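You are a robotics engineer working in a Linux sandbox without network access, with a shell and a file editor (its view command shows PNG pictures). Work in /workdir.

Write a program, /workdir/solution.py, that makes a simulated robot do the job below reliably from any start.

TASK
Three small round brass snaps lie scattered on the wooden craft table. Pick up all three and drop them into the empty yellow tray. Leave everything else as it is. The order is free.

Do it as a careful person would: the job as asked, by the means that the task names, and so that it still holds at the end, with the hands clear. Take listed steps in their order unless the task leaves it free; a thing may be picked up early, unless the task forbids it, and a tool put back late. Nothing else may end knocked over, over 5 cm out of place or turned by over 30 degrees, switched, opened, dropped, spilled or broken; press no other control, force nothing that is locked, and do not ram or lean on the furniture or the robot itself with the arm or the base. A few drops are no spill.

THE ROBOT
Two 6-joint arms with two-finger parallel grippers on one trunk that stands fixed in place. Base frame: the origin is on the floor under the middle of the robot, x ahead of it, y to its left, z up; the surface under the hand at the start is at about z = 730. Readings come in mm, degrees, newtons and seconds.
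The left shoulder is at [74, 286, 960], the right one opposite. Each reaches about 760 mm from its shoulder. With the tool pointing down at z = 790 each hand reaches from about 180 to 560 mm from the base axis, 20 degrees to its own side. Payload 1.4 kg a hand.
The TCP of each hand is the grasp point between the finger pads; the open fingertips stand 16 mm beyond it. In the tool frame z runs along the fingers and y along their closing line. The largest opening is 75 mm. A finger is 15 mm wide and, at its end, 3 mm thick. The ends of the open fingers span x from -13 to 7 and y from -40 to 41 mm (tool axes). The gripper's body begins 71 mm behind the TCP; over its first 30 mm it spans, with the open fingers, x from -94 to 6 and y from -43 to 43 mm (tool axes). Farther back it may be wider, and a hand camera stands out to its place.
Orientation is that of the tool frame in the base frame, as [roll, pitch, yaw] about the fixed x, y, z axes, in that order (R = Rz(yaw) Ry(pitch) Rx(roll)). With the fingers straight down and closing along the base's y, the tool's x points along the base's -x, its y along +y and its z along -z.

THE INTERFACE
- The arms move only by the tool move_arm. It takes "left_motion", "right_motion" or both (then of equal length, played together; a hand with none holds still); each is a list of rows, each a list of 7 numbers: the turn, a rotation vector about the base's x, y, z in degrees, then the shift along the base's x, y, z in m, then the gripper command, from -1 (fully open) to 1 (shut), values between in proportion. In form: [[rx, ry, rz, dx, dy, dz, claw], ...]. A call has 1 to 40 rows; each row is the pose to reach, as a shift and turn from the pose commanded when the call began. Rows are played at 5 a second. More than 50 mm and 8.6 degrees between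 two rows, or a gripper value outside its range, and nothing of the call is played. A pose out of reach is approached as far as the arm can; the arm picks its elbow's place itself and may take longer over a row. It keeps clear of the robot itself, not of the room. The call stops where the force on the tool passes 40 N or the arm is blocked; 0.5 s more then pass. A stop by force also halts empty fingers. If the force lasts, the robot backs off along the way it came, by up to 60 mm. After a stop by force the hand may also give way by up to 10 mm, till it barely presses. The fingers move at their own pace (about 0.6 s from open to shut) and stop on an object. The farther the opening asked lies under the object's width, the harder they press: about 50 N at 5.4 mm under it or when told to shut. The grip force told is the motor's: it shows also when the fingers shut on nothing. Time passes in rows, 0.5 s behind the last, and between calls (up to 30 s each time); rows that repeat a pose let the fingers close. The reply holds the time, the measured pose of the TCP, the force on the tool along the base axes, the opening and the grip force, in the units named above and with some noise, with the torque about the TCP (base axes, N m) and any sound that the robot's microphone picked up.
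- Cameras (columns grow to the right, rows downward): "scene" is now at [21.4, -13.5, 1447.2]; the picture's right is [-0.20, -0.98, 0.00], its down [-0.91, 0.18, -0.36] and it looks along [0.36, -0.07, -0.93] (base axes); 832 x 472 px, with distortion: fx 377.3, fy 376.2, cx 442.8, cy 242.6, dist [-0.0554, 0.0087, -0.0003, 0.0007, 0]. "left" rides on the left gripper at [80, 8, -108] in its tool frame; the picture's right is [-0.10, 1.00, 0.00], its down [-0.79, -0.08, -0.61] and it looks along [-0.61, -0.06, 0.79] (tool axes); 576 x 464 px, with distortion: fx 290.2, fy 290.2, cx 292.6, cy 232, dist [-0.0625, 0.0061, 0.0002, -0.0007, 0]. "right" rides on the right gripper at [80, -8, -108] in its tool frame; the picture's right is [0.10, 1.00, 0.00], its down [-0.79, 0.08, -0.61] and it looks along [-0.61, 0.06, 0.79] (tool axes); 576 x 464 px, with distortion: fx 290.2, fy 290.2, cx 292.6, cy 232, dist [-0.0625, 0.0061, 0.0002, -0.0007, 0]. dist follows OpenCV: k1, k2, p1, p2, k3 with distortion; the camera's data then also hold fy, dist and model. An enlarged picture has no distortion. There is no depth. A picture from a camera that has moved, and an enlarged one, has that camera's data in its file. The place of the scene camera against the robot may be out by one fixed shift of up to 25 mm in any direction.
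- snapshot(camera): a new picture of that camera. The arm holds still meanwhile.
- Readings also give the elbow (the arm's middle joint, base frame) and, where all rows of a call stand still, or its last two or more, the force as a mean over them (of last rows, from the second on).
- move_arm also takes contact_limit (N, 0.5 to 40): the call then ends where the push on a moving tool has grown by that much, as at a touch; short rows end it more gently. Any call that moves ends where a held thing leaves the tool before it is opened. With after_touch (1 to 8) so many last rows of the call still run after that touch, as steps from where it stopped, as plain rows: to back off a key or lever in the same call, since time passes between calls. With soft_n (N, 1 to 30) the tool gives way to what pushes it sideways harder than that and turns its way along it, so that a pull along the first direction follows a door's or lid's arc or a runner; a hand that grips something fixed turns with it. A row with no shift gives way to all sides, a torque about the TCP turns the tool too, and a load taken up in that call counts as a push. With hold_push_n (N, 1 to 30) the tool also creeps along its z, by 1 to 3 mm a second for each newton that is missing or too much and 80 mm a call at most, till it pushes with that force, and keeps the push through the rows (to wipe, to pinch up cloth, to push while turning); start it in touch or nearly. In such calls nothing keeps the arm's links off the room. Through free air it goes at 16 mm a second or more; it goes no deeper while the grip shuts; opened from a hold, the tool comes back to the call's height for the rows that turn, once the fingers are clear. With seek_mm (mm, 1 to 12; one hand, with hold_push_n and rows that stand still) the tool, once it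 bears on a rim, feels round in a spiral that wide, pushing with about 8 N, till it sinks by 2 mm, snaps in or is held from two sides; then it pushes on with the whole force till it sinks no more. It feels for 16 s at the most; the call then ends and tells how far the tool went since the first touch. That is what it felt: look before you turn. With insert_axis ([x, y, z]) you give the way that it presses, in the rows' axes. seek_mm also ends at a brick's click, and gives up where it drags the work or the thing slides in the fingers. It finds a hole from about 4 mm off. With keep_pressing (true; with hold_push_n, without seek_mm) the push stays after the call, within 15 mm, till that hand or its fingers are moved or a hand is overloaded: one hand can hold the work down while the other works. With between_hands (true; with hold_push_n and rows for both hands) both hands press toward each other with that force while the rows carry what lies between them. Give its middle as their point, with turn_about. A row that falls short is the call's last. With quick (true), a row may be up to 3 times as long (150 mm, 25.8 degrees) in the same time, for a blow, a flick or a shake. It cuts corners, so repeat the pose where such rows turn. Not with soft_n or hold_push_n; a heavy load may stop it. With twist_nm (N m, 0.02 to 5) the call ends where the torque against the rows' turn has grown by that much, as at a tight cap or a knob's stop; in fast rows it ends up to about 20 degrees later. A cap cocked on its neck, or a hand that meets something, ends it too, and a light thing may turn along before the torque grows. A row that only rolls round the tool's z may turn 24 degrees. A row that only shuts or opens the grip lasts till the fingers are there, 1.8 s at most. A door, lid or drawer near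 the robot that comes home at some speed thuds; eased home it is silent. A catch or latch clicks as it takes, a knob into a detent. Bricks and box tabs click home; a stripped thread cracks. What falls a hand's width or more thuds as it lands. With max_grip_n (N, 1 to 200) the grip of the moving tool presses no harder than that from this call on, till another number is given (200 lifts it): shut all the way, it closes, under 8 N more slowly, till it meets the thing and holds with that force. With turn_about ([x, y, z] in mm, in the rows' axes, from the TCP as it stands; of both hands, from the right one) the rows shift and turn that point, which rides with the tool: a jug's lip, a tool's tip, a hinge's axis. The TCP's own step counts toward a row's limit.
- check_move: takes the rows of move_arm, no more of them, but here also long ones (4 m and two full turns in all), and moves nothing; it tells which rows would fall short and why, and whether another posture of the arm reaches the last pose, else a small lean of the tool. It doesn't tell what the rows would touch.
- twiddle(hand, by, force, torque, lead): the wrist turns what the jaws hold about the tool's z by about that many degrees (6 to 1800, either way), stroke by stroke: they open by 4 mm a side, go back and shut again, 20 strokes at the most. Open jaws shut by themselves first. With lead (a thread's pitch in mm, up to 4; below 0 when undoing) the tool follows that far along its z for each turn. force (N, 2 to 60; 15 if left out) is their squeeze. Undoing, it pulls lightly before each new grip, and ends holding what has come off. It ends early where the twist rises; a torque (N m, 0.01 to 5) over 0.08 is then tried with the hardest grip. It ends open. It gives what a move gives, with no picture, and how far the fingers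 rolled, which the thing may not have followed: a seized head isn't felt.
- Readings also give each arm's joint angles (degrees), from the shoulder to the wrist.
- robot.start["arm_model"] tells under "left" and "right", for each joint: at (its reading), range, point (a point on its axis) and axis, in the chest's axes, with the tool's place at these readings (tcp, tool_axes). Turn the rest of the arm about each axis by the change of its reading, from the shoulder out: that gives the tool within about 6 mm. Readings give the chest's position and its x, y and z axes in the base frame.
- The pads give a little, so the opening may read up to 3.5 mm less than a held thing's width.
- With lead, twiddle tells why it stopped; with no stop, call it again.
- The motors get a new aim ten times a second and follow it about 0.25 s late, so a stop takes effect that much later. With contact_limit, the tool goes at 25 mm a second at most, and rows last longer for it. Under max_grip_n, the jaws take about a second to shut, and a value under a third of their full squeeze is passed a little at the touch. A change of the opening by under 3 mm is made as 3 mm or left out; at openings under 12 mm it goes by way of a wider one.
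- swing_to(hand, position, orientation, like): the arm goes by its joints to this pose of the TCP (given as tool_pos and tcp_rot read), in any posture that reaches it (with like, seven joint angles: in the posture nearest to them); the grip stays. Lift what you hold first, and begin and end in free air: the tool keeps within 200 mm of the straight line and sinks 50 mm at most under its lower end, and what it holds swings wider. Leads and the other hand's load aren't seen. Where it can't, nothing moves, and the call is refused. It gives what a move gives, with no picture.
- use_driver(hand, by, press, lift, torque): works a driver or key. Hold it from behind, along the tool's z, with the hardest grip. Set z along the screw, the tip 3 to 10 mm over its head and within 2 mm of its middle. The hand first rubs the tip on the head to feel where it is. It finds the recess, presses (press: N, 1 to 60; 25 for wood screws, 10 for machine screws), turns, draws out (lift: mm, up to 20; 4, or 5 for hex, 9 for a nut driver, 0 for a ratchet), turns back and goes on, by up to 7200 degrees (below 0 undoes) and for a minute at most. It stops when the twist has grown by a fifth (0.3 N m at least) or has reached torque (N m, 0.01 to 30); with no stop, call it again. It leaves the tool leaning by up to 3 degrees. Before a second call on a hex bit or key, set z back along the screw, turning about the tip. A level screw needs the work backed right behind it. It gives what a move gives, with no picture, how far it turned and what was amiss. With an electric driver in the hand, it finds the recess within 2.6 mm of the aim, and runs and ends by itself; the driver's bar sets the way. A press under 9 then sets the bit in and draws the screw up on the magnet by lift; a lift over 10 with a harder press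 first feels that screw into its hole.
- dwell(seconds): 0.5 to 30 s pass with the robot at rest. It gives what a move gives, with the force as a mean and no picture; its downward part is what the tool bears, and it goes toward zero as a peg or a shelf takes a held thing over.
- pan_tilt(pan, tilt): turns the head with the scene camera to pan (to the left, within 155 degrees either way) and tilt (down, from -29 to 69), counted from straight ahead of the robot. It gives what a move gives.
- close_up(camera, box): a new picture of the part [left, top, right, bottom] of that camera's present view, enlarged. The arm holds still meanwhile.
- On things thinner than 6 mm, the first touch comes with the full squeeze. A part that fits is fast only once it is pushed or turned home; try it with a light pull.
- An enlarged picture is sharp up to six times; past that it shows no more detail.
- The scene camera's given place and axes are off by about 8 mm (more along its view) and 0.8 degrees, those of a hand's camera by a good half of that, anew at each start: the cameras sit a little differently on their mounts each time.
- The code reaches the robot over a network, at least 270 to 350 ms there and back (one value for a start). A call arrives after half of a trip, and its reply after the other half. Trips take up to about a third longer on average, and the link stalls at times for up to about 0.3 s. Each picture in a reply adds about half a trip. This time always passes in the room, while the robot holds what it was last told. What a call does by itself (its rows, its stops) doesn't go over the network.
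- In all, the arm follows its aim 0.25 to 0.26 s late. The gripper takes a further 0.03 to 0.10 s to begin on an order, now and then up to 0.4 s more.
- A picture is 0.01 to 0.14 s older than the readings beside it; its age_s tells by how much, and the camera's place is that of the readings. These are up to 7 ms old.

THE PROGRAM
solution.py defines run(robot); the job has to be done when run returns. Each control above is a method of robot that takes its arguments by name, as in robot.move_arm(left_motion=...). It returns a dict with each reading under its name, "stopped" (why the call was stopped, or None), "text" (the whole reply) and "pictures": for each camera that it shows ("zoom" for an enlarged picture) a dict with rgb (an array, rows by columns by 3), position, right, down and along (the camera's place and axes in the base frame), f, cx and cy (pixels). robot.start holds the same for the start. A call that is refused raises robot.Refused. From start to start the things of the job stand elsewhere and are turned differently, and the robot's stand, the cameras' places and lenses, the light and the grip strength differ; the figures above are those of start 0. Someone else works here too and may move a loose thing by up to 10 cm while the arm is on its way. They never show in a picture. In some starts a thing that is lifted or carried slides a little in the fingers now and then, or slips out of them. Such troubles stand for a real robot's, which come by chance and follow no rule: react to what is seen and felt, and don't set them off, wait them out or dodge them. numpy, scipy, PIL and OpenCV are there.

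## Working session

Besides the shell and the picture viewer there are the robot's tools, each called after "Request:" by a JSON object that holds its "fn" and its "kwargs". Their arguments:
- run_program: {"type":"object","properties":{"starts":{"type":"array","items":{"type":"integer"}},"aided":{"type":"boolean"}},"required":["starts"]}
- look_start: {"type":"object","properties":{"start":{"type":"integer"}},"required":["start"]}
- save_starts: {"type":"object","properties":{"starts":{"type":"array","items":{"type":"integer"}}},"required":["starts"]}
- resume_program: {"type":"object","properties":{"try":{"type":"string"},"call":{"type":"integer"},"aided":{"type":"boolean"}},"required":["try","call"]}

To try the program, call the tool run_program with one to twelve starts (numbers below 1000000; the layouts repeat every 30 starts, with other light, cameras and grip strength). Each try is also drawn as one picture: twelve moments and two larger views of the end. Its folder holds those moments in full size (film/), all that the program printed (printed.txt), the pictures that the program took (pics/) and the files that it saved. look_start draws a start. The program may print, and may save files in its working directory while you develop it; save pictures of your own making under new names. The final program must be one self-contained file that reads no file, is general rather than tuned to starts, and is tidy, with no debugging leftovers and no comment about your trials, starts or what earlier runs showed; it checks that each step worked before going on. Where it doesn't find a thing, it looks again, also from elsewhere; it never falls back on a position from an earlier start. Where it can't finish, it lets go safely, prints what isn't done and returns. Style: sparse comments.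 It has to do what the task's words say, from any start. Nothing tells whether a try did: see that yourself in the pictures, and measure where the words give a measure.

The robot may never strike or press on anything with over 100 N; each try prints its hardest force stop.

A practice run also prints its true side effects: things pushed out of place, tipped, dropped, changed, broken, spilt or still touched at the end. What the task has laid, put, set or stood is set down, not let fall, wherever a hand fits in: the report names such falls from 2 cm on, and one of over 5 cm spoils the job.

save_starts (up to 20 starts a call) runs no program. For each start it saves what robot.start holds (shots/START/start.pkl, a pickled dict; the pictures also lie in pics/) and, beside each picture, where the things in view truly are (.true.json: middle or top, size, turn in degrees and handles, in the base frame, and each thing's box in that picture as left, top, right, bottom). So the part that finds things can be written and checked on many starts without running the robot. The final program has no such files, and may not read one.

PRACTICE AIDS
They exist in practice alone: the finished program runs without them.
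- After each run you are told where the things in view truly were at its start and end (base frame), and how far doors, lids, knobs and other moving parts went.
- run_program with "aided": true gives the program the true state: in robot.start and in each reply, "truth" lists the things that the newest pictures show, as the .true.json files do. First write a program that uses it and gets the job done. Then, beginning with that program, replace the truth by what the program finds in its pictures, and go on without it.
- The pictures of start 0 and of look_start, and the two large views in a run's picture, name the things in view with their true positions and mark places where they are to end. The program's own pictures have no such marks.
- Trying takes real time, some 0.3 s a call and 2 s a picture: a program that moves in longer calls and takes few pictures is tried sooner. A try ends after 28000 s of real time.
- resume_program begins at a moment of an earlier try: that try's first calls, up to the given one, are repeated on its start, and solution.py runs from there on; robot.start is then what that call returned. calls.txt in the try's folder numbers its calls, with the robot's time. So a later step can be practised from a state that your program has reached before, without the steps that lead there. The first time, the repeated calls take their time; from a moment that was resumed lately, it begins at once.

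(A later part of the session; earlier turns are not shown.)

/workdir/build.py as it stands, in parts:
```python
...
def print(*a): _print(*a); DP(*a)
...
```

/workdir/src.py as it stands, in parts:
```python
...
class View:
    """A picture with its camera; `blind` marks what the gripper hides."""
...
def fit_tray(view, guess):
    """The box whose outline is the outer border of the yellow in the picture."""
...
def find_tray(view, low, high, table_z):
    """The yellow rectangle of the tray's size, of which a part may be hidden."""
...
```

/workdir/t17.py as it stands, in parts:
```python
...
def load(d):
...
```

Request:
{"fn": "run_program", "kwargs": {"starts": [4500,4501,4502,4503,4504,4505,4506,4507,4508,4509,4510,4520]}}

```text
start 4500: the program ran to its end; ended at 145 s after 87 calls; force stops 0; side effects: none; picture: runs/029_start4500/film.png
truly, at the start (base frame, mm): brass snap middle [492.0, 209.0, 732.0], turned 62.0 degrees; badge tray middle [466.0, -8.0, 742.0], turned 64.0 degrees; brass snap middle [443.0, -193.0, 732.0], turned -138.0 degrees; brass snap middle [367.0, -366.0, 732.0], turned -154.0 degrees; pin back middle [625.0, -215.0, 736.0], turned 0.0 degrees; pin back middle [626.0, -284.0, 736.0], turned 0.0 degrees; pin back tray middle [660.0, -250.0, 740.0], turned -90.0 degrees; plotter pen middle [650.0, -50.0, 763.0], turned 0.0 degrees; pen cup middle [650.0, -50.0, 745.0], turned 0.0 degrees; pin back middle [696.0, -216.0, 736.0], turned 0.0 degrees; pin back middle [695.0, -286.0, 736.0], turned 0.0 degrees; leather tag middle [631.0, -455.0, 731.0], turned 4.0 degrees; thread cone middle [630.0, 550.0, 762.0], turned 0.0 degrees; full bobbin middle [645.0, 418.0, 740.0], turned 0.0 degrees; empty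 bobbin middle [645.0, 370.0, 740.0], turned 0.0 degrees; empty bobbin middle [646.0, 323.0, 740.0], turned 0.0 degrees
truly, at the end (base frame, mm): brass snap middle [453.0, -1.0, 736.0], turned 39.0 degrees; badge tray middle [466.0, -8.0, 742.0], turned 63.0 degrees; brass snap middle [490.0, 9.0, 736.0], turned -130.0 degrees; brass snap middle [465.0, -35.0, 736.0], turned -108.0 degrees; thread cone middle [630.0, 550.0, 762.0], turned 0.0 degrees; leather tag middle [631.0, -455.0, 731.0], turned 4.0 degrees; leather tag middle [631.0, -510.0, 731.0], turned 8.0 degrees; leather tag middle [631.0, -400.0, 731.0], turned 0.0 degrees; full bobbin middle [645.0, 418.0, 740.0], turned 0.0 degrees; empty bobbin middle [645.0, 370.0, 740.0], turned 0.0 degrees; pin back middle [626.0, -284.0, 736.0], turned 0.0 degrees; label roll middle [640.0, -680.0, 758.0], turned 0.0 degrees; empty bobbin middle [646.0, 323.0, 740.0], turned 0.0 degrees; embroidery hoop middle [450.0, 850.0, 736.0], turned 0.0 degrees; bobbin tray middle [670.0, 370.0, 737.0], turned -90.0 degrees; thread cone middle [705.0, 550.0, 762.0], turned 0.0 degrees
Done: the snaps are in the tray.

start 4501: the program ran to its end; ended at 143 s after 85 calls; force stops 0; side effects: none; picture: runs/029_start4501/film.png
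truly, at the start (base frame, mm): brass snap middle [507.0, 263.0, 732.0], turned 19.0 degrees; badge tray middle [475.0, 89.0, 742.0], turned 59.0 degrees; brass snap middle [559.0, -151.0, 732.0], turned -20.0 degrees; brass snap middle [488.0, -55.0, 732.0], turned 121.0 degrees; badge shell middle [676.0, 216.0, 736.0], turned 0.0 degrees; badge shell middle [675.0, 285.0, 736.0], turned 0.0 degrees; plotter pen middle [700.0, 50.0, 763.0], turned 0.0 degrees; shell tray middle [710.0, 250.0, 740.0], turned -90.0 degrees; pen cup middle [700.0, 50.0, 745.0], turned 0.0 degrees; pin back middle [675.0, -115.0, 736.0], turned 0.0 degrees; badge shell middle [745.0, 214.0, 736.0], turned 0.0 degrees; pin back middle [676.0, -184.0, 736.0], turned 0.0 degrees; badge shell middle [746.0, 284.0, 736.0], turned 0.0 degrees; empty bobbin middle [696.0, 423.0, 740.0], turned 0.0 degrees; pin back tray middle [710.0, -150.0, 740.0], turned -90.0 degrees
truly, at the end (base frame, mm): brass snap middle [474.0, 56.0, 736.0], turned 0.0 degrees; badge tray middle [475.0, 89.0, 742.0], turned 59.0 degrees; brass snap middle [459.0, 87.0, 736.0], turned 21.0 degrees; brass snap middle [495.0, 101.0, 736.0], turned 133.0 degrees; empty bobbin middle [695.0, 470.0, 740.0], turned 0.0 degrees; full bobbin middle [695.0, 518.0, 740.0], turned 0.0 degrees; label roll middle [690.0, -580.0, 758.0], turned 0.0 degrees; empty bobbin middle [696.0, 423.0, 740.0], turned 0.0 degrees; leather tag middle [681.0, -410.0, 731.0], turned 8.0 degrees; thread cone middle [680.0, 650.0, 762.0], turned 0.0 degrees; leather tag middle [681.0, -355.0, 731.0], turned 4.0 degrees; bobbin tray middle [720.0, 470.0, 737.0], turned -90.0 degrees; badge shell middle [675.0, 285.0, 736.0], turned 0.0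 degrees
truly, parts that move: badge press ram slides from 0 (shut) to 36 (open) mm: -0 at the start, -0 to -0 on the way, -0 at the end; badge press die table slides from 0 (shut) to 100 (open) mm: 0 at the start, 0 to 0 on the way, 0 at the end
Done: the snaps are in the tray.

start 4502: the program ran to its end; ended at 146 s after 85 calls; force stops 0; side effects: none; picture: runs/029_start4502/film.png
truly, at the start (base frame, mm): brass snap middle [465.0, 156.0, 732.0], turned 152.0 degrees; badge tray middle [448.0, -42.0, 742.0], turned 156.0 degrees; brass snap middle [594.0, -160.0, 732.0], turned 158.0 degrees; brass snap middle [539.0, -269.0, 732.0], turned -91.0 degrees; leather tag middle [681.0, -300.0, 731.0], turned 0.0 degrees; pin back middle [676.0, -184.0, 736.0], turned 0.0 degrees; leather tag middle [681.0, -355.0, 731.0], turned 4.0 degrees; leather tag middle [681.0, -410.0, 731.0], turned 8.0 degrees; pin back middle [675.0, -115.0, 736.0], turned 0.0 degrees; empty bobbin middle [695.0, 470.0, 740.0], turned 0.0 degrees; full bobbin middle [695.0, 518.0, 740.0], turned 0.0 degrees; empty bobbin middle [696.0, 423.0, 740.0], turned 0.0 degrees; pin back tray middle [710.0, -150.0, 740.0], turned -90.0 degrees; thread cone middle [680.0, 650.0, 762.0], turned 0.0 degrees; bobbin tray middle [720.0, 470.0, 737.0], turned -90.0 degrees; pin back middle [745.0, -186.0, 736.0], turned 0.0 degrees
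truly, at the end (base frame, mm): brass snap middle [477.0, -42.0, 736.0], turned 130.0 degrees; badge tray middle [448.0, -42.0, 742.0], turned 156.0 degrees; brass snap middle [446.0, -52.0, 736.0], turned -170.0 degrees; brass snap middle [428.0, -20.0, 736.0], turned -59.0 degrees; label roll middle [690.0, -580.0, 758.0], turned 0.0 degrees; empty bobbin middle [695.0, 470.0, 740.0], turned 0.0 degrees; full bobbin middle [695.0, 518.0, 740.0], turned 0.0 degrees; leather tag middle [681.0, -410.0, 731.0], turned 8.0 degrees; empty bobbin middle [696.0, 423.0, 740.0], turned 0.0 degrees; thread cone middle [680.0, 650.0, 762.0], turned 0.0 degrees; leather tag middle [681.0, -355.0, 731.0], turned 4.0 degrees; bobbin tray middle [720.0, 470.0, 737.0], turned -90.0 degrees
truly, parts that move: eyelet press ram slides from 0 (shut) to 31 (open) mm: -0 at the start, -0 to -0 on the way, -0 at the end; badge press ram slides from 0 (shut) to 36 (open) mm: -0 at the start, -0 to -0 on the way, -0 at the end; badge press die table slides from 0 (shut) to 100 (open) mm: 0 at the start, 0 to 0 on the way, 0 at the end
Done: the snaps are in the tray.

start 4503: the program ran to its end; ended at 165 s after 98 calls; force stops 0; side effects: none; picture: runs/029_start4503/film.png
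truly, at the start (base frame, mm): brass snap middle [526.0, 56.0, 732.0], turned -15.0 degrees; badge tray middle [382.0, -98.0, 742.0], turned -139.0 degrees; brass snap middle [392.0, -261.0, 732.0], turned -148.0 degrees; brass snap middle [473.0, -302.0, 732.0], turned -135.0 degrees; full bobbin middle [645.0, 418.0, 740.0], turned 0.0 degrees; thread cone middle [630.0, 550.0, 762.0], turned 0.0 degrees; empty bobbin middle [645.0, 370.0, 740.0], turned 0.0 degrees; empty bobbin middle [646.0, 323.0, 740.0], turned 0.0 degrees; bobbin tray middle [670.0, 370.0, 737.0], turned -90.0 degrees; full bobbin middle [697.0, 418.0, 740.0], turned 0.0 degrees; full bobbin middle [696.0, 369.0, 740.0], turned 0.0 degrees; pin back middle [625.0, -215.0, 736.0], turned 0.0 degrees; empty bobbin middle [695.0, 321.0, 740.0], turned 0.0 degrees; pin back middle [626.0, -284.0, 736.0], turned 0.0 degrees; thread cone middle [705.0, 550.0, 762.0], turned 0.0 degrees; badge shell middle [625.0, 185.0, 736.0], turned 0.0 degrees
truly, at the end (base frame, mm): brass snap middle [411.0, -92.0, 736.0], turned -28.0 degrees; badge tray middle [382.0, -98.0, 742.0], turned -139.0 degrees; brass snap middle [375.0, -91.0, 736.0], turned 147.0 degrees; brass snap middle [368.0, -125.0, 736.0], turned -104.0 degrees; thread cone middle [630.0, 550.0, 762.0], turned 0.0 degrees; leather tag middle [631.0, -510.0, 731.0], turned 8.0 degrees; leather tag middle [631.0, -455.0, 731.0], turned 4.0 degrees; leather tag middle [631.0, -400.0, 731.0], turned 0.0 degrees; full bobbin middle [645.0, 418.0, 740.0], turned 0.0 degrees; empty bobbin middle [645.0, 370.0, 740.0], turned 0.0 degrees; empty bobbin middle [646.0, 323.0, 740.0], turned 0.0 degrees; label roll middle [640.0, -680.0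, 758.0], turned 0.0 degrees; bobbin tray middle [670.0, 370.0, 737.0], turned -90.0 degrees; pin back middle [626.0, -284.0, 736.0], turned 0.0 degrees; thread cone middle [705.0, 550.0, 762.0], turned 0.0 degrees; full bobbin middle [697.0, 418.0, 740.0], turned 0.0 degrees
truly, parts that move: badge press ram slides from 0 (shut) to 36 (open) mm: -0 at the start, -0 to -0 on the way, -0 at the end; badge press die table slides from 0 (shut) to 100 (open) mm: 0 at the start, 0 to 0 on the way, 0 at the end
Trying again: the snap has gone from under the hand
Done: the snaps are in the tray.

start 4504: the program ran to its end; ended at 137 s after 85 calls; force stops 0; side effects: none; picture: runs/029_start4504/film.png
truly, at the start (base frame, mm): brass snap middle [399.0, 204.0, 732.0], turned 17.0 degrees; badge tray middle [478.0, 14.0, 742.0], turned -31.0 degrees; brass snap middle [455.0, -133.0, 732.0], turned -28.0 degrees; brass snap middle [462.0, -359.0, 732.0], turned 146.0 degrees; badge shell middle [676.0, 116.0, 736.0], turned 0.0 degrees; badge shell middle [675.0, 185.0, 736.0], turned 0.0 degrees; pin back middle [675.0, -215.0, 736.0], turned 0.0 degrees; pin back middle [676.0, -284.0, 736.0], turned 0.0 degrees; plotter pen middle [700.0, -50.0, 763.0], turned 0.0 degrees; shell tray middle [710.0, 150.0, 740.0], turned -90.0 degrees; pen cup middle [700.0, -50.0, 745.0], turned 0.0 degrees
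truly, at the end (base frame, mm): brass snap middle [506.0, 10.0, 736.0], turned 0.0 degrees; badge tray middle [478.0, 14.0, 742.0], turned -31.0 degrees; brass snap middle [469.0, 5.0, 736.0], turned -15.0 degrees; brass snap middle [462.0, 37.0, 736.0], turned -159.0 degrees; thread cone middle [680.0, 550.0, 762.0], turned 0.0 degrees; leather tag middle [681.0, -510.0, 731.0], turned 8.0 degrees; leather tag middle [681.0, -455.0, 731.0], turned 4.0 degrees; leather tag middle [681.0, -400.0, 731.0], turned 0.0 degrees; full bobbin middle [695.0, 418.0, 740.0], turned 0.0 degrees; empty bobbin middle [695.0, 370.0, 740.0], turned 0.0 degrees
Done: the snaps are in the tray.

start 4505: the program ran to its end; ended at 164 s after 98 calls; force stops 0; side effects: none; picture: runs/029_start4505/film.png
truly, at the start (base frame, mm): brass snap middle [487.0, 84.0, 732.0], turned 84.0 degrees; badge tray middle [540.0, -51.0, 742.0], turned -91.0 degrees; brass snap middle [565.0, -198.0, 732.0], turned -177.0 degrees; brass snap middle [591.0, -228.0, 732.0], turned 79.0 degrees; thread cone middle [680.0, 600.0, 762.0], turned 0.0 degrees; full bobbin middle [695.0, 468.0, 740.0], turned 0.0 degrees; empty bobbin middle [695.0, 420.0, 740.0], turned 0.0 degrees; empty bobbin middle [696.0, 373.0, 740.0], turned 0.0 degrees; bobbin tray middle [720.0, 420.0, 737.0], turned -90.0 degrees; pin back middle [676.0, -234.0, 736.0], turned 0.0 degrees; full bobbin middle [747.0, 468.0, 740.0], turned 0.0 degrees; pin back middle [675.0, -165.0, 736.0], turned 0.0 degrees; full bobbin middle [746.0, 419.0, 740.0], turned 0.0 degrees; empty bobbin middle [745.0, 371.0, 740.0], turned 0.0 degrees; badge shell middle [675.0, 235.0, 736.0], turned 0.0 degrees
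truly, at the end (base frame, mm): brass snap middle [553.0, -78.0, 736.0], turned 72.0 degrees; badge tray middle [540.0, -51.0, 742.0], turned -91.0 degrees; brass snap middle [552.0, -25.0, 736.0], turned -144.0 degrees; brass snap middle [529.0, -50.0, 736.0], turned 94.0 degrees; leather tag middle [681.0, -460.0, 731.0], turned 8.0 degrees; leather tag middle [681.0, -405.0, 731.0], turned 4.0 degrees; thread cone middle [680.0, 600.0, 762.0], turned 0.0 degrees; full bobbin middle [695.0, 468.0, 740.0], turned 0.0 degrees; leather tag middle [681.0, -350.0, 731.0], turned 0.0 degrees; empty bobbin middle [695.0, 420.0, 740.0], turned 0.0 degrees; label roll middle [690.0, -630.0, 758.0], turned 0.0 degrees; empty bobbin middle [696.0, 373.0, 740.0], turned 0.0 degrees
truly, parts that move: badge press ram slides from 0 (shut) to 36 (open) mm: -0 at the start, -0 to -0 on the way, -0 at the end; badge press die table slides from 0 (shut) to 100 (open) mm: 0 at the start, 0 to 0 on the way, 0 at the end; eyelet press ram slides from 0 (shut) to 31 (open) mm: -0 at the start, -0 to -0 on the way, -0 at the end
Trying again: the snap has gone from under the hand
Done: the snaps are in the tray.

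start 4506: the program ran to its end; ended at 135 s after 83 calls; force stops 0; side effects: none; picture: runs/029_start4506/film.png
truly, at the start (base frame, mm): brass snap middle [391.0, 254.0, 732.0], turned 146.0 degrees; badge tray middle [479.0, -49.0, 742.0], turned -7.0 degrees; brass snap middle [512.0, -277.0, 732.0], turned -76.0 degrees; brass snap middle [317.0, -165.0, 732.0], turned 115.0 degrees; pin back middle [626.0, -284.0, 736.0], turned 0.0 degrees; pin back middle [625.0, -215.0, 736.0], turned 0.0 degrees; pin back tray middle [660.0, -250.0, 740.0], turned -90.0 degrees; leather tag middle [631.0, -400.0, 731.0], turned 0.0 degrees; leather tag middle [631.0, -455.0, 731.0], turned 4.0 degrees; pin back middle [695.0, -286.0, 736.0], turned 0.0 degrees; pin back middle [696.0, -216.0, 736.0], turned 0.0 degrees; plotter pen middle [650.0, -50.0, 763.0], turned 0.0 degrees; pen cup middle [650.0, -50.0, 745.0], turned 0.0 degrees; leather tag middle [631.0, -510.0, 731.0], turned 8.0 degrees; badge shell middle [626.0, 116.0, 736.0], turned 0.0 degrees
truly, at the end (base frame, mm): brass snap middle [456.0, -34.0, 736.0], turned 115.0 degrees; badge tray middle [479.0, -49.0, 742.0], turned -7.0 degrees; brass snap middle [480.0, -58.0, 736.0], turned -48.0 degrees; brass snap middle [506.0, -41.0, 736.0], turned 116.0 degrees; thread cone middle [630.0, 550.0, 762.0], turned 0.0 degrees; leather tag middle [631.0, -510.0, 731.0], turned 8.0 degrees; leather tag middle [631.0, -455.0, 731.0], turned 4.0 degrees; leather tag middle [631.0, -400.0, 731.0], turned 0.0 degrees; full bobbin middle [645.0, 418.0, 740.0], turned 0.0 degrees; empty bobbin middle [645.0, 370.0, 740.0], turned 0.0 degrees; label roll middle [640.0, -680.0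, 758.0], turned 0.0 degrees; pin back middle [626.0, -284.0, 736.0], turned 0.0 degrees; empty bobbin middle [646.0, 323.0, 740.0], turned 0.0 degrees; bobbin tray middle [670.0, 370.0, 737.0], turned -90.0 degrees; thread cone middle [705.0, 550.0, 762.0], turned 0.0 degrees; full bobbin middle [697.0, 418.0, 740.0], turned 0.0 degrees
Done: the snaps are in the tray.

start 4507: the program ran to its end; ended at 141 s after 85 calls; force stops 0; side effects: none; picture: runs/029_start4507/film.png
truly, at the start (base frame, mm): brass snap middle [440.0, 233.0, 732.0], turned -36.0 degrees; badge tray middle [533.0, 2.0, 742.0], turned 70.0 degrees; brass snap middle [387.0, -245.0, 732.0], turned 162.0 degrees; brass snap middle [418.0, -326.0, 732.0], turned -151.0 degrees; plotter pen middle [650.0, 0.0, 763.0], turned 0.0 degrees; badge shell middle [626.0, 166.0, 736.0], turned 0.0 degrees; pen cup middle [650.0, 0.0, 745.0], turned 0.0 degrees; pin back middle [625.0, -165.0, 736.0], turned 0.0 degrees; pin back middle [626.0, -234.0, 736.0], turned 0.0 degrees; badge shell middle [625.0, 235.0, 736.0], turned 0.0 degrees
truly, at the end (base frame, mm): brass snap middle [523.0, 6.0, 736.0], turned -66.0 degrees; badge tray middle [533.0, 2.0, 742.0], turned 70.0 degrees; brass snap middle [536.0, -25.0, 736.0], turned -180.0 degrees; brass snap middle [554.0, 24.0, 736.0], turned -123.0 degrees; thread cone middle [630.0, 600.0, 762.0], turned 0.0 degrees; full bobbin middle [645.0, 468.0, 740.0], turned 0.0 degrees; leather tag middle [631.0, -460.0, 731.0], turned 8.0 degrees; empty bobbin middle [645.0, 420.0, 740.0], turned 0.0 degrees; leather tag middle [631.0, -405.0, 731.0], turned 4.0 degrees; empty bobbin middle [646.0, 373.0, 740.0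], turned 0.0 degrees; label roll middle [640.0, -630.0, 758.0], turned 0.0 degrees; leather tag middle [631.0, -350.0, 731.0], turned 0.0 degrees; bobbin tray middle [670.0, 420.0, 737.0], turned -90.0 degrees; full bobbin middle [697.0, 468.0, 740.0], turned 0.0 degrees; full bobbin middle [696.0, 419.0, 740.0], turned 0.0 degrees; empty bobbin middle [695.0, 371.0, 740.0], turned 0.0 degrees
truly, parts that move: badge press die table slides from 0 (shut) to 100 (open) mm: 0 at the start, 0 to 0 on the way, 0 at the end
Done: the snaps are in the tray.

start 4508: the program ran to its end; ended at 142 s after 85 calls; force stops 0; side effects: none; picture: runs/029_start4508/film.png
truly, at the start (base frame, mm): brass snap middle [524.0, 210.0, 732.0], turned 79.0 degrees; badge tray middle [369.0, 64.0, 742.0], turned -109.0 degrees; brass snap middle [464.0, -219.0, 732.0], turned 34.0 degrees; brass snap middle [389.0, -304.0, 732.0], turned 17.0 degrees; plotter pen middle [650.0, 50.0, 763.0], turned 0.0 degrees; pen cup middle [650.0, 50.0, 745.0], turned 0.0 degrees; pin back middle [626.0, -184.0, 736.0], turned 0.0 degrees; badge shell middle [626.0, 216.0, 736.0], turned 0.0 degrees; leather tag middle [631.0, -300.0, 731.0], turned 0.0 degrees; pin back middle [625.0, -115.0, 736.0], turned 0.0 degrees; leather tag middle [631.0, -355.0, 731.0], turned 4.0 degrees; badge shell middle [625.0, 285.0, 736.0], turned 0.0 degrees; pin back tray middle [660.0, -150.0, 740.0], turned -90.0 degrees; leather tag middle [631.0, -410.0, 731.0], turned 8.0 degrees; shell tray middle [660.0, 250.0, 740.0], turned -90.0 degrees; pin back middle [695.0, -186.0, 736.0], turned 0.0 degrees
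truly, at the end (base frame, mm): brass snap middle [359.0, 67.0, 736.0], turned 51.0 degrees; badge tray middle [369.0, 64.0, 742.0], turned -110.0 degrees; brass snap middle [392.0, 83.0, 736.0], turned 74.0 degrees; brass snap middle [372.0, 35.0, 736.0], turned 71.0 degrees; leather tag middle [631.0, -410.0, 731.0], turned 8.0 degrees; label roll middle [640.0, -580.0, 758.0], turned 0.0 degrees; empty bobbin middle [645.0, 470.0, 740.0], turned 0.0 degrees; full bobbin middle [645.0, 518.0, 740.0], turned 0.0 degrees; empty bobbin middle [646.0, 423.0, 740.0], turned 0.0 degrees; leather tag middle [631.0, -355.0, 731.0], turned 4.0 degrees; thread cone middle [630.0, 650.0, 762.0], turned 0.0 degrees; bobbin tray middle [670.0, 470.0, 737.0], turned -90.0 degrees; leather tag middle [631.0, -300.0, 731.0], turned 0.0 degrees; badge shell middle [625.0, 285.0, 736.0], turned 0.0 degrees; full bobbin middle [696.0, 469.0, 740.0], turned 0.0 degrees; full bobbin middle [697.0, 518.0, 740.0], turned 0.0 degrees
Done: the snaps are in the tray.

start 4509: the program ran to its end; ended at 144 s after 85 calls; force stops 0; side effects: none; picture: runs/029_start4509/film.png
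truly, at the start (base frame, mm): brass snap middle [512.0, 230.0, 732.0], turned 146.0 degrees; badge tray middle [457.0, -54.0, 742.0], turned 37.0 degrees; brass snap middle [505.0, -263.0, 732.0], turned 93.0 degrees; brass snap middle [452.0, -172.0, 732.0], turned -9.0 degrees; pin back middle [675.0, -165.0, 736.0], turned 0.0 degrees; pin back middle [676.0, -234.0, 736.0], turned 0.0 degrees; thread cone middle [680.0, 600.0, 762.0], turned 0.0 degrees; full bobbin middle [695.0, 468.0, 740.0], turned 0.0 degrees; empty bobbin middle [695.0, 420.0, 740.0], turned 0.0 degrees; empty bobbin middle [696.0, 373.0, 740.0], turned 0.0 degrees; pin back tray middle [710.0, -200.0, 740.0], turned -90.0 degrees; plotter pen middle [700.0, 0.0, 763.0], turned 0.0 degrees; leather tag middle [681.0, -350.0, 731.0], turned 0.0 degrees; bobbin tray middle [720.0, 420.0, 737.0], turned -90.0 degrees; pen cup middle [700.0, 0.0, 745.0], turned 0.0 degrees; full bobbin middle [747.0, 468.0, 740.0], turned 0.0 degrees
truly, at the end (base frame, mm): brass snap middle [485.0, -49.0, 736.0], turned 119.0 degrees; badge tray middle [457.0, -54.0, 742.0], turned 37.0 degrees; brass snap middle [441.0, -81.0, 736.0], turned 118.0 degrees; brass snap middle [450.0, -44.0, 736.0], turned 61.0 degrees; leather tag middle [681.0, -460.0, 731.0], turned 8.0 degrees; thread cone middle [680.0, 600.0, 762.0], turned 0.0 degrees; full bobbin middle [695.0, 468.0, 740.0], turned 0.0 degrees; leather tag middle [681.0, -405.0, 731.0], turned 4.0 degrees; empty bobbin middle [695.0, 420.0, 740.0], turned 0.0 degrees; empty bobbin middle [696.0, 373.0, 740.0], turned 0.0 degrees; leather tag middle [681.0, -350.0, 731.0], turned 0.0 degrees; label roll middle [690.0, -630.0, 758.0], turned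 0.0 degrees; bobbin tray middle [720.0, 420.0, 737.0], turned -90.0 degrees
Done: the snaps are in the tray.

start 4510: the program ran to its end; ended at 143 s after 87 calls; force stops 0; side effects: none; picture: runs/029_start4510/film.png
truly, at the start (base frame, mm): brass snap middle [329.0, 148.0, 732.0], turned -72.0 degrees; badge tray middle [369.0, -131.0, 742.0], turned -41.0 degrees; brass snap middle [500.0, -337.0, 732.0], turned 64.0 degrees; brass snap middle [339.0, -367.0, 732.0], turned -138.0 degrees; plotter pen middle [650.0, -50.0, 763.0], turned 0.0 degrees; pen cup middle [650.0, -50.0, 745.0], turned 0.0 degrees; badge shell middle [626.0, 116.0, 736.0], turned 0.0 degrees; pin back middle [626.0, -284.0, 736.0], turned 0.0 degrees; pin back middle [625.0, -215.0, 736.0], turned 0.0 degrees
truly, at the end (base frame, mm): brass snap middle [358.0, -106.0, 736.0], turned -94.0 degrees; badge tray middle [369.0, -131.0, 742.0], turned -41.0 degrees; brass snap middle [361.0, -141.0, 736.0], turned 96.0 degrees; brass snap middle [396.0, -138.0, 736.0], turned -99.0 degrees; thread cone middle [630.0, 550.0, 762.0], turned 0.0 degrees; leather tag middle [631.0, -510.0, 731.0], turned 8.0 degrees; leather tag middle [631.0, -455.0, 731.0], turned 4.0 degrees; leather tag middle [631.0, -400.0, 731.0], turned 0.0 degrees; full bobbin middle [645.0, 418.0, 740.0], turned 0.0 degrees; empty bobbin middle [645.0, 370.0, 740.0], turned 0.0 degrees; empty bobbin middle [646.0, 323.0, 740.0], turned 0.0 degrees; label roll middle [640.0, -680.0, 758.0], turned 0.0 degrees; bobbin tray middle [670.0, 370.0, 737.0], turned -90.0 degrees; pin back middle [626.0, -284.0, 736.0], turned 0.0 degrees; thread cone middle [705.0, 550.0, 762.0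], turned 0.0 degrees; full bobbin middle [697.0, 418.0, 740.0], turned 0.0 degrees
Done: the snaps are in the tray.

start 4520: the program ran to its end; ended at 139 s after 85 calls; force stops 0; side effects: none; picture: runs/029_start4520/film.png
truly, at the start (base frame, mm): brass snap middle [567.0, 236.0, 732.0], turned 74.0 degrees; badge tray middle [452.0, 108.0, 742.0], turned -142.0 degrees; brass snap middle [436.0, -175.0, 732.0], turned -121.0 degrees; brass snap middle [491.0, -104.0, 732.0], turned -108.0 degrees
truly, at the end (base frame, mm): brass snap middle [442.0, 118.0, 736.0], turned 39.0 degrees; badge tray middle [452.0, 108.0, 742.0], turned -142.0 degrees; brass snap middle [438.0, 82.0, 736.0], turned -95.0 degrees; brass snap middle [475.0, 110.0, 736.0], turned -86.0 degrees; thread cone middle [680.0, 600.0, 762.0], turned 0.0 degrees; leather tag middle [681.0, -460.0, 731.0], turned 8.0 degrees; full bobbin middle [695.0, 468.0, 740.0], turned 0.0 degrees; leather tag middle [681.0, -405.0, 731.0], turned 4.0 degrees; empty bobbin middle [695.0, 420.0, 740.0], turned 0.0 degrees; label roll middle [690.0, -630.0, 758.0], turned 0.0 degrees; leather tag middle [681.0, -350.0, 731.0], turned 0.0 degrees; empty bobbin middle [696.0, 373.0, 740.0], turned 0.0 degrees
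Done: the snaps are in the tray.
```

Request:
{"fn": "run_program", "kwargs": {"starts": [77721,77722,77723,77724,77725,77726,77727,77728,77729,77711,77713,77716]}}

```text
start 77721: the program ran to its end; ended at 140 s after 85 calls; force stops 0; side effects: none; picture: runs/030_start77721/film.png
truly, at the start (base frame, mm): brass snap middle [578.0, 190.0, 732.0], turned 138.0 degrees; badge tray middle [516.0, -56.0, 742.0], turned -105.0 degrees; brass snap middle [605.0, -134.0, 732.0], turned -14.0 degrees; brass snap middle [498.0, -183.0, 732.0], turned -132.0 degrees; pin back middle [726.0, -184.0, 736.0], turned 0.0 degrees; pin back middle [725.0, -115.0, 736.0], turned 0.0 degrees; leather tag middle [731.0, -300.0, 731.0], turned 0.0 degrees; full bobbin middle [745.0, 518.0, 740.0], turned 0.0 degrees
truly, at the end (base frame, mm): brass snap middle [537.0, -36.0, 736.0], turned 125.0 degrees; badge tray middle [516.0, -56.0, 742.0], turned -105.0 degrees; brass snap middle [508.0, -50.0, 736.0], turned 8.0 degrees; brass snap middle [520.0, -85.0, 736.0], turned -144.0 degrees
truly, parts that move: badge press ram slides from 0 (shut) to 36 (open) mm: -0 at the start, -0 to -0 on the way, -0 at the end; badge press die table slides from 0 (shut) to 100 (open) mm: 0 at the start, 0 to 0 on the way, 0 at the end
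Done: the snaps are in the tray.

start 77722: the program ran to its end; ended at 139 s after 85 calls; force stops 0; side effects: none; picture: runs/030_start77722/film.png
truly, at the start (base frame, mm): brass snap middle [536.0, 213.0, 732.0], turned -99.0 degrees; badge tray middle [455.0, -36.0, 742.0], turned 156.0 degrees; brass snap middle [538.0, -270.0, 732.0], turned -45.0 degrees; full bobbin middle [695.0, 468.0, 740.0], turned 0.0 degrees; thread cone middle [680.0, 600.0, 762.0], turned 0.0 degrees; pin back middle [675.0, -165.0, 736.0], turned 0.0 degrees; empty bobbin middle [695.0, 420.0, 740.0], turned 0.0 degrees; pin back middle [676.0, -234.0, 736.0], turned 0.0 degrees; empty bobbin middle [696.0, 373.0, 740.0], turned 0.0 degrees; bobbin tray middle [720.0, 420.0, 737.0], turned -90.0 degrees; pin back tray middle [710.0, -200.0, 740.0], turned -90.0 degrees; full bobbin middle [747.0, 468.0, 740.0], turned 0.0 degrees; full bobbin middle [746.0, 419.0, 740.0], turned 0.0 degrees; badge shell middle [675.0, 235.0, 736.0], turned 0.0 degrees; plotter pen middle [700.0, 0.0, 763.0], turned 0.0 degrees; empty bobbin middle [745.0, 371.0, 740.0], turned 0.0 degrees
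truly, at the end (base frame, mm): brass snap middle [448.0, -45.0, 736.0], turned -129.0 degrees; badge tray middle [455.0, -36.0, 742.0], turned 157.0 degrees; brass snap middle [437.0, -15.0, 736.0], turned -12.0 degrees; brass snap middle [484.0, -34.0, 736.0], turned 127.0 degrees; leather tag middle [681.0, -460.0, 731.0], turned 8.0 degrees; thread cone middle [680.0, 600.0, 762.0], turned 0.0 degrees; leather tag middle [681.0, -405.0, 731.0], turned 4.0 degrees; full bobbin middle [695.0, 468.0, 740.0], turned 0.0 degrees; empty bobbin middle [695.0, 420.0, 740.0], turned 0.0 degrees; leather tag middle [681.0, -350.0, 731.0], turned 0.0 degrees; label roll middle [690.0, -630.0, 758.0], turned 0.0 degrees; empty bobbin middle [696.0, 373.0, 740.0], turned 0.0 degrees
truly, parts that move: eyelet press ram slides from 0 (shut) to 31 (open) mm: -0 at the start, -0 to -0 on the way, -0 at the end
Done: the snaps are in the tray.

start 77723: the program ran to its end; ended at 143 s after 85 calls; force stops 0; side effects: none; picture: runs/030_start77723/film.png
truly, at the start (base frame, mm): brass snap middle [578.0, 152.0, 732.0], turned 124.0 degrees; badge tray middle [522.0, -36.0, 742.0], turned 160.0 degrees; brass snap middle [531.0, -277.0, 732.0], turned -50.0 degrees; brass snap middle [503.0, -384.0, 732.0], turned 32.0 degrees
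truly, at the end (base frame, mm): brass snap middle [515.0, -46.0, 736.0], turned 104.0 degrees; badge tray middle [522.0, -36.0, 742.0], turned 160.0 degrees; brass snap middle [494.0, -16.0, 736.0], turned -21.0 degrees; brass snap middle [546.0, -34.0, 736.0], turned 71.0 degrees; thread cone middle [680.0, 550.0, 762.0], turned 0.0 degrees; leather tag middle [681.0, -510.0, 731.0], turned 8.0 degrees; leather tag middle [681.0, -455.0, 731.0], turned 4.0 degrees; leather tag middle [681.0, -400.0, 731.0], turned 0.0 degrees; full bobbin middle [695.0, 418.0, 740.0], turned 0.0 degrees; empty bobbin middle [695.0, 370.0, 740.0], turned 0.0 degrees; embroidery hoop middle [500.0, 850.0, 736.0], turned 0.0 degrees
truly, parts that move: eyelet press ram slides from 0 (shut) to 31 (open) mm: -0 at the start, -0 to -0 on the way, -0 at the end
Done: the snaps are in the tray.

start 77724: the program ran to its end; ended at 144 s after 85 calls; force stops 0; side effects: none; picture: runs/030_start77724/film.png
truly, at the start (base frame, mm): brass snap middle [445.0, 291.0, 732.0], turned 9.0 degrees; badge tray middle [459.0, -78.0, 742.0], turned -94.0 degrees; brass snap middle [570.0, -84.0, 732.0], turned -154.0 degrees; brass snap middle [370.0, -257.0, 732.0], turned 72.0 degrees; badge shell middle [676.0, 166.0, 736.0], turned 0.0 degrees; badge shell middle [675.0, 235.0, 736.0], turned 0.0 degrees; plotter pen middle [700.0, 0.0, 763.0], turned 0.0 degrees; pen cup middle [700.0, 0.0, 745.0], turned 0.0 degrees
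truly, at the end (base frame, mm): brass snap middle [473.0, -53.0, 736.0], turned -29.0 degrees; badge tray middle [459.0, -78.0, 742.0], turned -94.0 degrees; brass snap middle [450.0, -74.0, 736.0], turned -124.0 degrees; brass snap middle [471.0, -102.0, 736.0], turned 92.0 degrees; leather tag middle [681.0, -460.0, 731.0], turned 8.0 degrees; thread cone middle [680.0, 600.0, 762.0], turned 0.0 degrees; leather tag middle [681.0, -405.0, 731.0], turned 4.0 degrees; full bobbin middle [695.0, 468.0, 740.0], turned 0.0 degrees; empty bobbin middle [695.0, 420.0, 740.0], turned 0.0 degrees; leather tag middle [681.0, -350.0, 731.0], turned 0.0 degrees; label roll middle [690.0, -630.0, 758.0], turned 0.0 degrees; empty bobbin middle [696.0, 373.0, 740.0], turned 0.0 degrees; bobbin tray middle [720.0, 420.0, 737.0], turned -90.0 degrees
truly, parts that move: badge press ram slides from 0 (shut) to 36 (open) mm: -0 at the start, -0 to -0 on the way, -0 at the end; badge press die table slides from 0 (shut) to 100 (open) mm: 0 at the start, 0 to 0 on the way, 0 at the end
Done: the snaps are in the tray.

start 77725: the program ran to its end; ended at 145 s after 85 calls; force stops 0; side effects: none; picture: runs/030_start77725/film.png
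truly, at the start (base frame, mm): brass snap middle [453.0, 212.0, 732.0], turned 52.0 degrees; badge tray middle [467.0, 79.0, 742.0], turned 4.0 degrees; brass snap middle [479.0, -141.0, 732.0], turned -100.0 degrees; brass snap middle [446.0, -194.0, 732.0], turned -106.0 degrees; pin back middle [625.0, -115.0, 736.0], turned 0.0 degrees; pin back middle [626.0, -184.0, 736.0], turned 0.0 degrees; pin back tray middle [660.0, -150.0, 740.0], turned -90.0 degrees; leather tag middle [631.0, -300.0, 731.0], turned 0.0 degrees; plotter pen middle [650.0, 50.0, 763.0], turned 0.0 degrees; pen cup middle [650.0, 50.0, 745.0], turned 0.0 degrees; pin back middle [696.0, -116.0, 736.0], turned 0.0 degrees; pin back middle [695.0, -186.0, 736.0], turned 0.0 degrees; leather tag middle [631.0, -355.0, 731.0], turned 4.0 degrees
truly, at the end (base frame, mm): brass snap middle [443.0, 65.0, 736.0], turned 34.0 degrees; badge tray middle [467.0, 79.0, 742.0], turned 4.0 degrees; brass snap middle [468.0, 90.0, 736.0], turned -75.0 degrees; brass snap middle [492.0, 72.0, 736.0], turned -61.0 degrees; leather tag middle [631.0, -410.0, 731.0], turned 8.0 degrees; label roll middle [640.0, -580.0, 758.0], turned 0.0 degrees; full bobbin middle [645.0, 518.0, 740.0], turned 0.0 degrees; empty bobbin middle [645.0, 470.0, 740.0], turned 0.0 degrees; thread cone middle [630.0, 650.0, 762.0], turned 0.0 degrees; empty bobbin middle [646.0, 423.0, 740.0], turned 0.0 degrees; leather tag middle [631.0, -355.0, 731.0], turned 4.0 degrees; bobbin tray middle [670.0, 470.0, 737.0], turned -90.0 degrees; leather tag middle [631.0, -300.0, 731.0], turned 0.0 degrees; badge shell middle [625.0, 285.0, 736.0], turned 0.0 degrees; full bobbin middle [697.0, 518.0, 740.0], turned 0.0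 degrees; full bobbin middle [696.0, 469.0, 740.0], turned 0.0 degrees
Done: the snaps are in the tray.

start 77726: the program ran to its end; ended at 143 s after 85 calls; force stops 0; side effects: none; picture: runs/030_start77726/film.png
truly, at the start (base frame, mm): brass snap middle [436.0, 211.0, 732.0], turned -151.0 degrees; badge tray middle [401.0, 26.0, 742.0], turned 102.0 degrees; brass snap middle [474.0, -115.0, 732.0], turned 18.0 degrees; brass snap middle [513.0, -302.0, 732.0], turned -103.0 degrees; pin back middle [675.0, -165.0, 736.0], turned 0.0 degrees; pin back middle [676.0, -234.0, 736.0], turned 0.0 degrees; pin back tray middle [710.0, -200.0, 740.0], turned -90.0 degrees; plotter pen middle [700.0, 0.0, 763.0], turned 0.0 degrees; pen cup middle [700.0, 0.0, 745.0], turned 0.0 degrees; pin back middle [746.0, -166.0, 736.0], turned 0.0 degrees; pin back middle [745.0, -236.0, 736.0], turned 0.0 degrees
truly, at the end (base frame, mm): brass snap middle [419.0, 0.0, 736.0], turned -177.0 degrees; badge tray middle [401.0, 26.0, 742.0], turned 102.0 degrees; brass snap middle [408.0, 54.0, 736.0], turned 40.0 degrees; brass snap middle [387.0, 22.0, 736.0], turned -85.0 degrees; leather tag middle [681.0, -460.0, 731.0], turned 8.0 degrees; thread cone middle [680.0, 600.0, 762.0], turned 0.0 degrees; leather tag middle [681.0, -405.0, 731.0], turned 4.0 degrees; full bobbin middle [695.0, 468.0, 740.0], turned 0.0 degrees; empty bobbin middle [695.0, 420.0, 740.0], turned 0.0 degrees; label roll middle [690.0, -630.0, 758.0], turned 0.0 degrees; leather tag middle [681.0, -350.0, 731.0], turned 0.0 degrees; empty bobbin middle [696.0, 373.0, 740.0], turned 0.0 degrees
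Done: the snaps are in the tray.

start 77727: the program ran to its end; ended at 141 s after 85 calls; force stops 0; side effects: none; picture: runs/030_start77727/film.png
truly, at the start (base frame, mm): brass snap middle [466.0, 177.0, 732.0], turned 77.0 degrees; badge tray middle [419.0, -48.0, 742.0], turned 69.0 degrees; brass snap middle [539.0, -56.0, 732.0], turned -3.0 degrees; brass snap middle [380.0, -241.0, 732.0], turned -24.0 degrees; empty bobbin middle [645.0, 470.0, 740.0], turned 0.0 degrees; full bobbin middle [645.0, 518.0, 740.0], turned 0.0 degrees; empty bobbin middle [646.0, 423.0, 740.0], turned 0.0 degrees; thread cone middle [630.0, 650.0, 762.0], turned 0.0 degrees; bobbin tray middle [670.0, 470.0, 737.0], turned -90.0 degrees; badge shell middle [625.0, 285.0, 736.0], turned 0.0 degrees; full bobbin middle [696.0, 469.0, 740.0], turned 0.0 degrees; full bobbin middle [697.0, 518.0, 740.0], turned 0.0 degrees; empty bobbin middle [695.0, 421.0, 740.0], turned 0.0 degrees; thread cone middle [705.0, 650.0, 762.0], turned 0.0 degrees; pin back middle [626.0, -184.0, 736.0], turned 0.0 degrees; pin back middle [625.0, -115.0, 736.0], turned 0.0 degrees
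truly, at the end (base frame, mm): brass snap middle [439.0, -29.0, 736.0], turned 53.0 degrees; badge tray middle [419.0, -48.0, 742.0], turned 69.0 degrees; brass snap middle [411.0, -43.0, 736.0], turned 14.0 degrees; brass snap middle [421.0, -76.0, 736.0], turned -1.0 degrees; empty bobbin middle [645.0, 470.0, 740.0], turned 0.0 degrees; full bobbin middle [645.0, 518.0, 740.0], turned 0.0 degrees; label roll middle [640.0, -580.0, 758.0], turned 0.0 degrees; leather tag middle [631.0, -410.0, 731.0], turned 8.0 degrees; empty bobbin middle [646.0, 423.0, 740.0], turned 0.0 degrees; thread cone middle [630.0, 650.0, 762.0], turned 0.0 degrees; leather tag middle [631.0, -355.0, 731.0], turned 4.0 degrees; bobbin tray middle [670.0, 470.0, 737.0], turned -90.0 degrees; badge shell middle [625.0, 285.0, 736.0], turned 0.0 degrees; leather tag middle [631.0, -300.0, 731.0], turned 0.0 degrees; full bobbin middle [696.0, 469.0, 740.0], turned 0.0 degrees; full bobbin middle [697.0, 518.0, 740.0], turned 0.0 degrees
truly, parts that move: badge press ram slides from 0 (shut) to 36 (open) mm: -0 at the start, -0 to -0 on the way, -0 at the end; badge press die table slides from 0 (shut) to 100 (open) mm: 0 at the start, 0 to 0 on the way, 0 at the end
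Done: the snaps are in the tray.

start 77728: the program ran to its end; ended at 146 s after 85 calls; force stops 0; side effects: none; picture: runs/030_start77728/film.png
truly, at the start (base frame, mm): brass snap middle [426.0, 199.0, 732.0], turned -133.0 degrees; badge tray middle [449.0, -25.0, 742.0], turned 133.0 degrees; brass snap middle [482.0, -221.0, 732.0], turned -179.0 degrees; brass snap middle [526.0, -173.0, 732.0], turned 147.0 degrees; pin back middle [676.0, -184.0, 736.0], turned 0.0 degrees; pin back middle [675.0, -115.0, 736.0], turned 0.0 degrees; leather tag middle [681.0, -300.0, 731.0], turned 0.0 degrees; pin back tray middle [710.0, -150.0, 740.0], turned -90.0 degrees
truly, at the end (base frame, mm): brass snap middle [480.0, -39.0, 736.0], turned -142.0 degrees; badge tray middle [449.0, -25.0, 742.0], turned 133.0 degrees; brass snap middle [439.0, 3.0, 736.0], turned -152.0 degrees; brass snap middle [441.0, -34.0, 736.0], turned 166.0 degrees; leather tag middle [681.0, -410.0, 731.0], turned 8.0 degrees; label roll middle [690.0, -580.0, 758.0], turned 0.0 degrees; empty bobbin middle [695.0, 470.0, 740.0], turned 0.0 degrees; full bobbin middle [695.0, 518.0, 740.0], turned 0.0 degrees; empty bobbin middle [696.0, 423.0, 740.0], turned 0.0 degrees; thread cone middle [680.0, 650.0, 762.0], turned 0.0 degrees; leather tag middle [681.0, -355.0, 731.0], turned 4.0 degrees; bobbin tray middle [720.0, 470.0, 737.0], turned -90.0 degrees
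truly, parts that move: badge press ram slides from 0 (shut) to 36 (open) mm: -0 at the start, -0 to -0 on the way, -0 at the end
Done: the snaps are in the tray.

start 77729: the program ran to its end; ended at 162 s after 99 calls; force stops 0; side effects: none; picture: runs/030_start77729/film.png
truly, at the start (base frame, mm): brass snap middle [455.0, 228.0, 732.0], turned 143.0 degrees; badge tray middle [506.0, 54.0, 742.0], turned -107.0 degrees; brass snap middle [600.0, -85.0, 732.0], turned -45.0 degrees; brass snap middle [505.0, -99.0, 732.0], turned 145.0 degrees
truly, at the end (base frame, mm): brass snap middle [512.0, 26.0, 736.0], turned 147.0 degrees; badge tray middle [506.0, 54.0, 742.0], turned -107.0 degrees; brass snap middle [500.0, 59.0, 736.0], turned -31.0 degrees; brass snap middle [525.0, 74.0, 736.0], turned 160.0 degrees
truly, parts that move: badge press ram slides from 0 (shut) to 36 (open) mm: -0 at the start, -0 to -0 on the way, -0 at the end
Trying again: the snap has gone from under the hand
Done: the snaps are in the tray.

start 77711: the program ran to its end; ended at 139 s after 85 calls; force stops 0; side effects: none; picture: runs/030_start77711/film.png
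truly, at the start (base frame, mm): brass snap middle [529.0, 256.0, 732.0], turned -87.0 degrees; badge tray middle [490.0, -69.0, 742.0], turned 38.0 degrees; brass snap middle [632.0, -193.0, 732.0], turned -91.0 degrees; brass snap middle [588.0, -275.0, 732.0], turned 170.0 degrees
truly, at the end (base frame, mm): brass snap middle [481.0, -97.0, 736.0], turned -124.0 degrees; badge tray middle [490.0, -73.0, 742.0], turned 38.0 degrees; brass snap middle [485.0, -63.0, 736.0], turned -78.0 degrees; brass snap middle [519.0, -67.0, 736.0], turned -171.0 degrees
truly, parts that move: eyelet press ram slides from 0 (shut) to 31 (open) mm: -0 at the start, -0 to -0 on the way, -0 at the end; badge press ram slides from 0 (shut) to 36 (open) mm: -0 at the start, -0 to -0 on the way, -0 at the end; badge press die table slides from 0 (shut) to 100 (open) mm: 0 at the start, 0 to 0 on the way, 0 at the end
Done: the snaps are in the tray.

start 77713: the program ran to its end; ended at 160 s after 96 calls; force stops 0; side effects: none; picture: runs/030_start77713/film.png
truly, at the start (base frame, mm): brass snap middle [470.0, 166.0, 732.0], turned 57.0 degrees; badge tray middle [481.0, 52.0, 742.0], turned 29.0 degrees; brass snap middle [532.0, -142.0, 732.0], turned -36.0 degrees; brass snap middle [422.0, -162.0, 732.0], turned 84.0 degrees; pin back middle [725.0, -165.0, 736.0], turned 0.0 degrees; pin back middle [726.0, -234.0, 736.0], turned 0.0 degrees
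truly, at the end (base frame, mm): brass snap middle [511.0, 53.0, 736.0], turned 41.0 degrees; badge tray middle [481.0, 52.0, 742.0], turned 29.0 degrees; brass snap middle [476.0, 62.0, 736.0], turned -13.0 degrees; brass snap middle [464.0, 28.0, 736.0], turned 119.0 degrees
Trying again: the snap has gone from under the hand
Done: the snaps are in the tray.

start 77716: the program ran to its end; ended at 142 s after 83 calls; force stops 0; side effects: none; picture: runs/030_start77716/film.png
truly, at the start (base frame, mm): brass snap middle [544.0, 66.0, 732.0], turned -51.0 degrees; badge tray middle [497.0, -70.0, 742.0], turned -64.0 degrees; brass snap middle [588.0, -230.0, 732.0], turned 173.0 degrees; brass snap middle [544.0, -264.0, 732.0], turned -61.0 degrees; thread cone middle [680.0, 550.0, 762.0], turned 0.0 degrees; full bobbin middle [695.0, 418.0, 740.0], turned 0.0 degrees; empty bobbin middle [695.0, 370.0, 740.0], turned 0.0 degrees; empty bobbin middle [696.0, 323.0, 740.0], turned 0.0 degrees; bobbin tray middle [720.0, 370.0, 737.0], turned -90.0 degrees; full bobbin middle [747.0, 418.0, 740.0], turned 0.0 degrees; full bobbin middle [746.0, 369.0, 740.0], turned 0.0 degrees; thread cone middle [755.0, 550.0, 762.0], turned 0.0 degrees; empty bobbin middle [745.0, 321.0, 740.0], turned 0.0 degrees
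truly, at the end (base frame, mm): brass snap middle [497.0, -39.0, 736.0], turned -62.0 degrees; badge tray middle [497.0, -70.0, 742.0], turned -64.0 degrees; brass snap middle [488.0, -72.0, 736.0], turned -175.0 degrees; brass snap middle [520.0, -87.0, 736.0], turned -42.0 degrees; thread cone middle [680.0, 550.0, 762.0], turned 0.0 degrees; leather tag middle [681.0, -510.0, 731.0], turned 8.0 degrees; leather tag middle [681.0, -455.0, 731.0], turned 4.0 degrees; leather tag middle [681.0, -400.0, 731.0], turned 0.0 degrees; full bobbin middle [695.0, 418.0, 740.0], turned 0.0 degrees; empty bobbin middle [695.0, 370.0, 740.0], turned 0.0 degrees; label roll middle [690.0, -680.0, 758.0], turned 0.0 degrees
truly, parts that move: badge press ram slides from 0 (shut) to 36 (open) mm: -0 at the start, -0 to -0 on the way, -0 at the end; badge press die table slides from 0 (shut) to 100 (open) mm: 0 at the start, 0 to 0 on the way, 0 at the end
Done: the snaps are in the tray.
```

```bash
cd /workdir && cat > t26.py <<'E'
import sys,glob,json,cv2,numpy as np,solution as S
np.set_printoptions(precision=1,suppress=True)
def view(f):
    j=json.load(open(f[:-4]+'.json')); j['rgb']=cv2.imread(f)[...,::-1]; return S.View(j)
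for d in sorted(glob.glob(f'runs/{sys.argv[1]}*')):
    F=sorted(glob.glob(d+'/pics/*.png')); out=[]
    for a,b in zip(F,F[1:]):
        if a.endswith('scene.png') and b.endswith('zoom.png') and '000_' not in a:
            r=S.find_tray(view(a),*S.TABLE_AREA,730); t=S.fit_tray(view(b),r)
            out.append((b[-12:-9],np.r_[t.xy,t.angle,t.z]))
    print(d[5:],*[f'{k} {v}' for k,v in out])
E
python3 t26.py 030_start77711; ls runs/030_start77711/pics/*.png | xargs -n1 basename | tr '\n' ' '
```

```text
030_start77711 006 [481.1 -71.6  37.3 725.1] 041 [480.2 -75.2  37.6 726.6] 076 [480.2 -75.2  37.6 726.7] 106 [481.1 -75.4  37.5 725.2]
000_left.png 000_right.png 000_scene.png 005_scene.png 006_zoom.png 008_zoom.png 011_zoom.png 013_left.png 016_zoom.png 018_zoom.png 020_zoom.png 030_left.png 032_left.png 040_scene.png 041_zoom.png 043_zoom.png 046_zoom.png 048_right.png 051_zoom.png 053_zoom.png 055_zoom.png 065_right.png 067_right.png 075_scene.png 076_zoom.png 078_right.png 081_zoom.png 083_zoom.png 086_zoom.png 095_right.png 097_right.png 105_scene.png 106_zoom.png 
```

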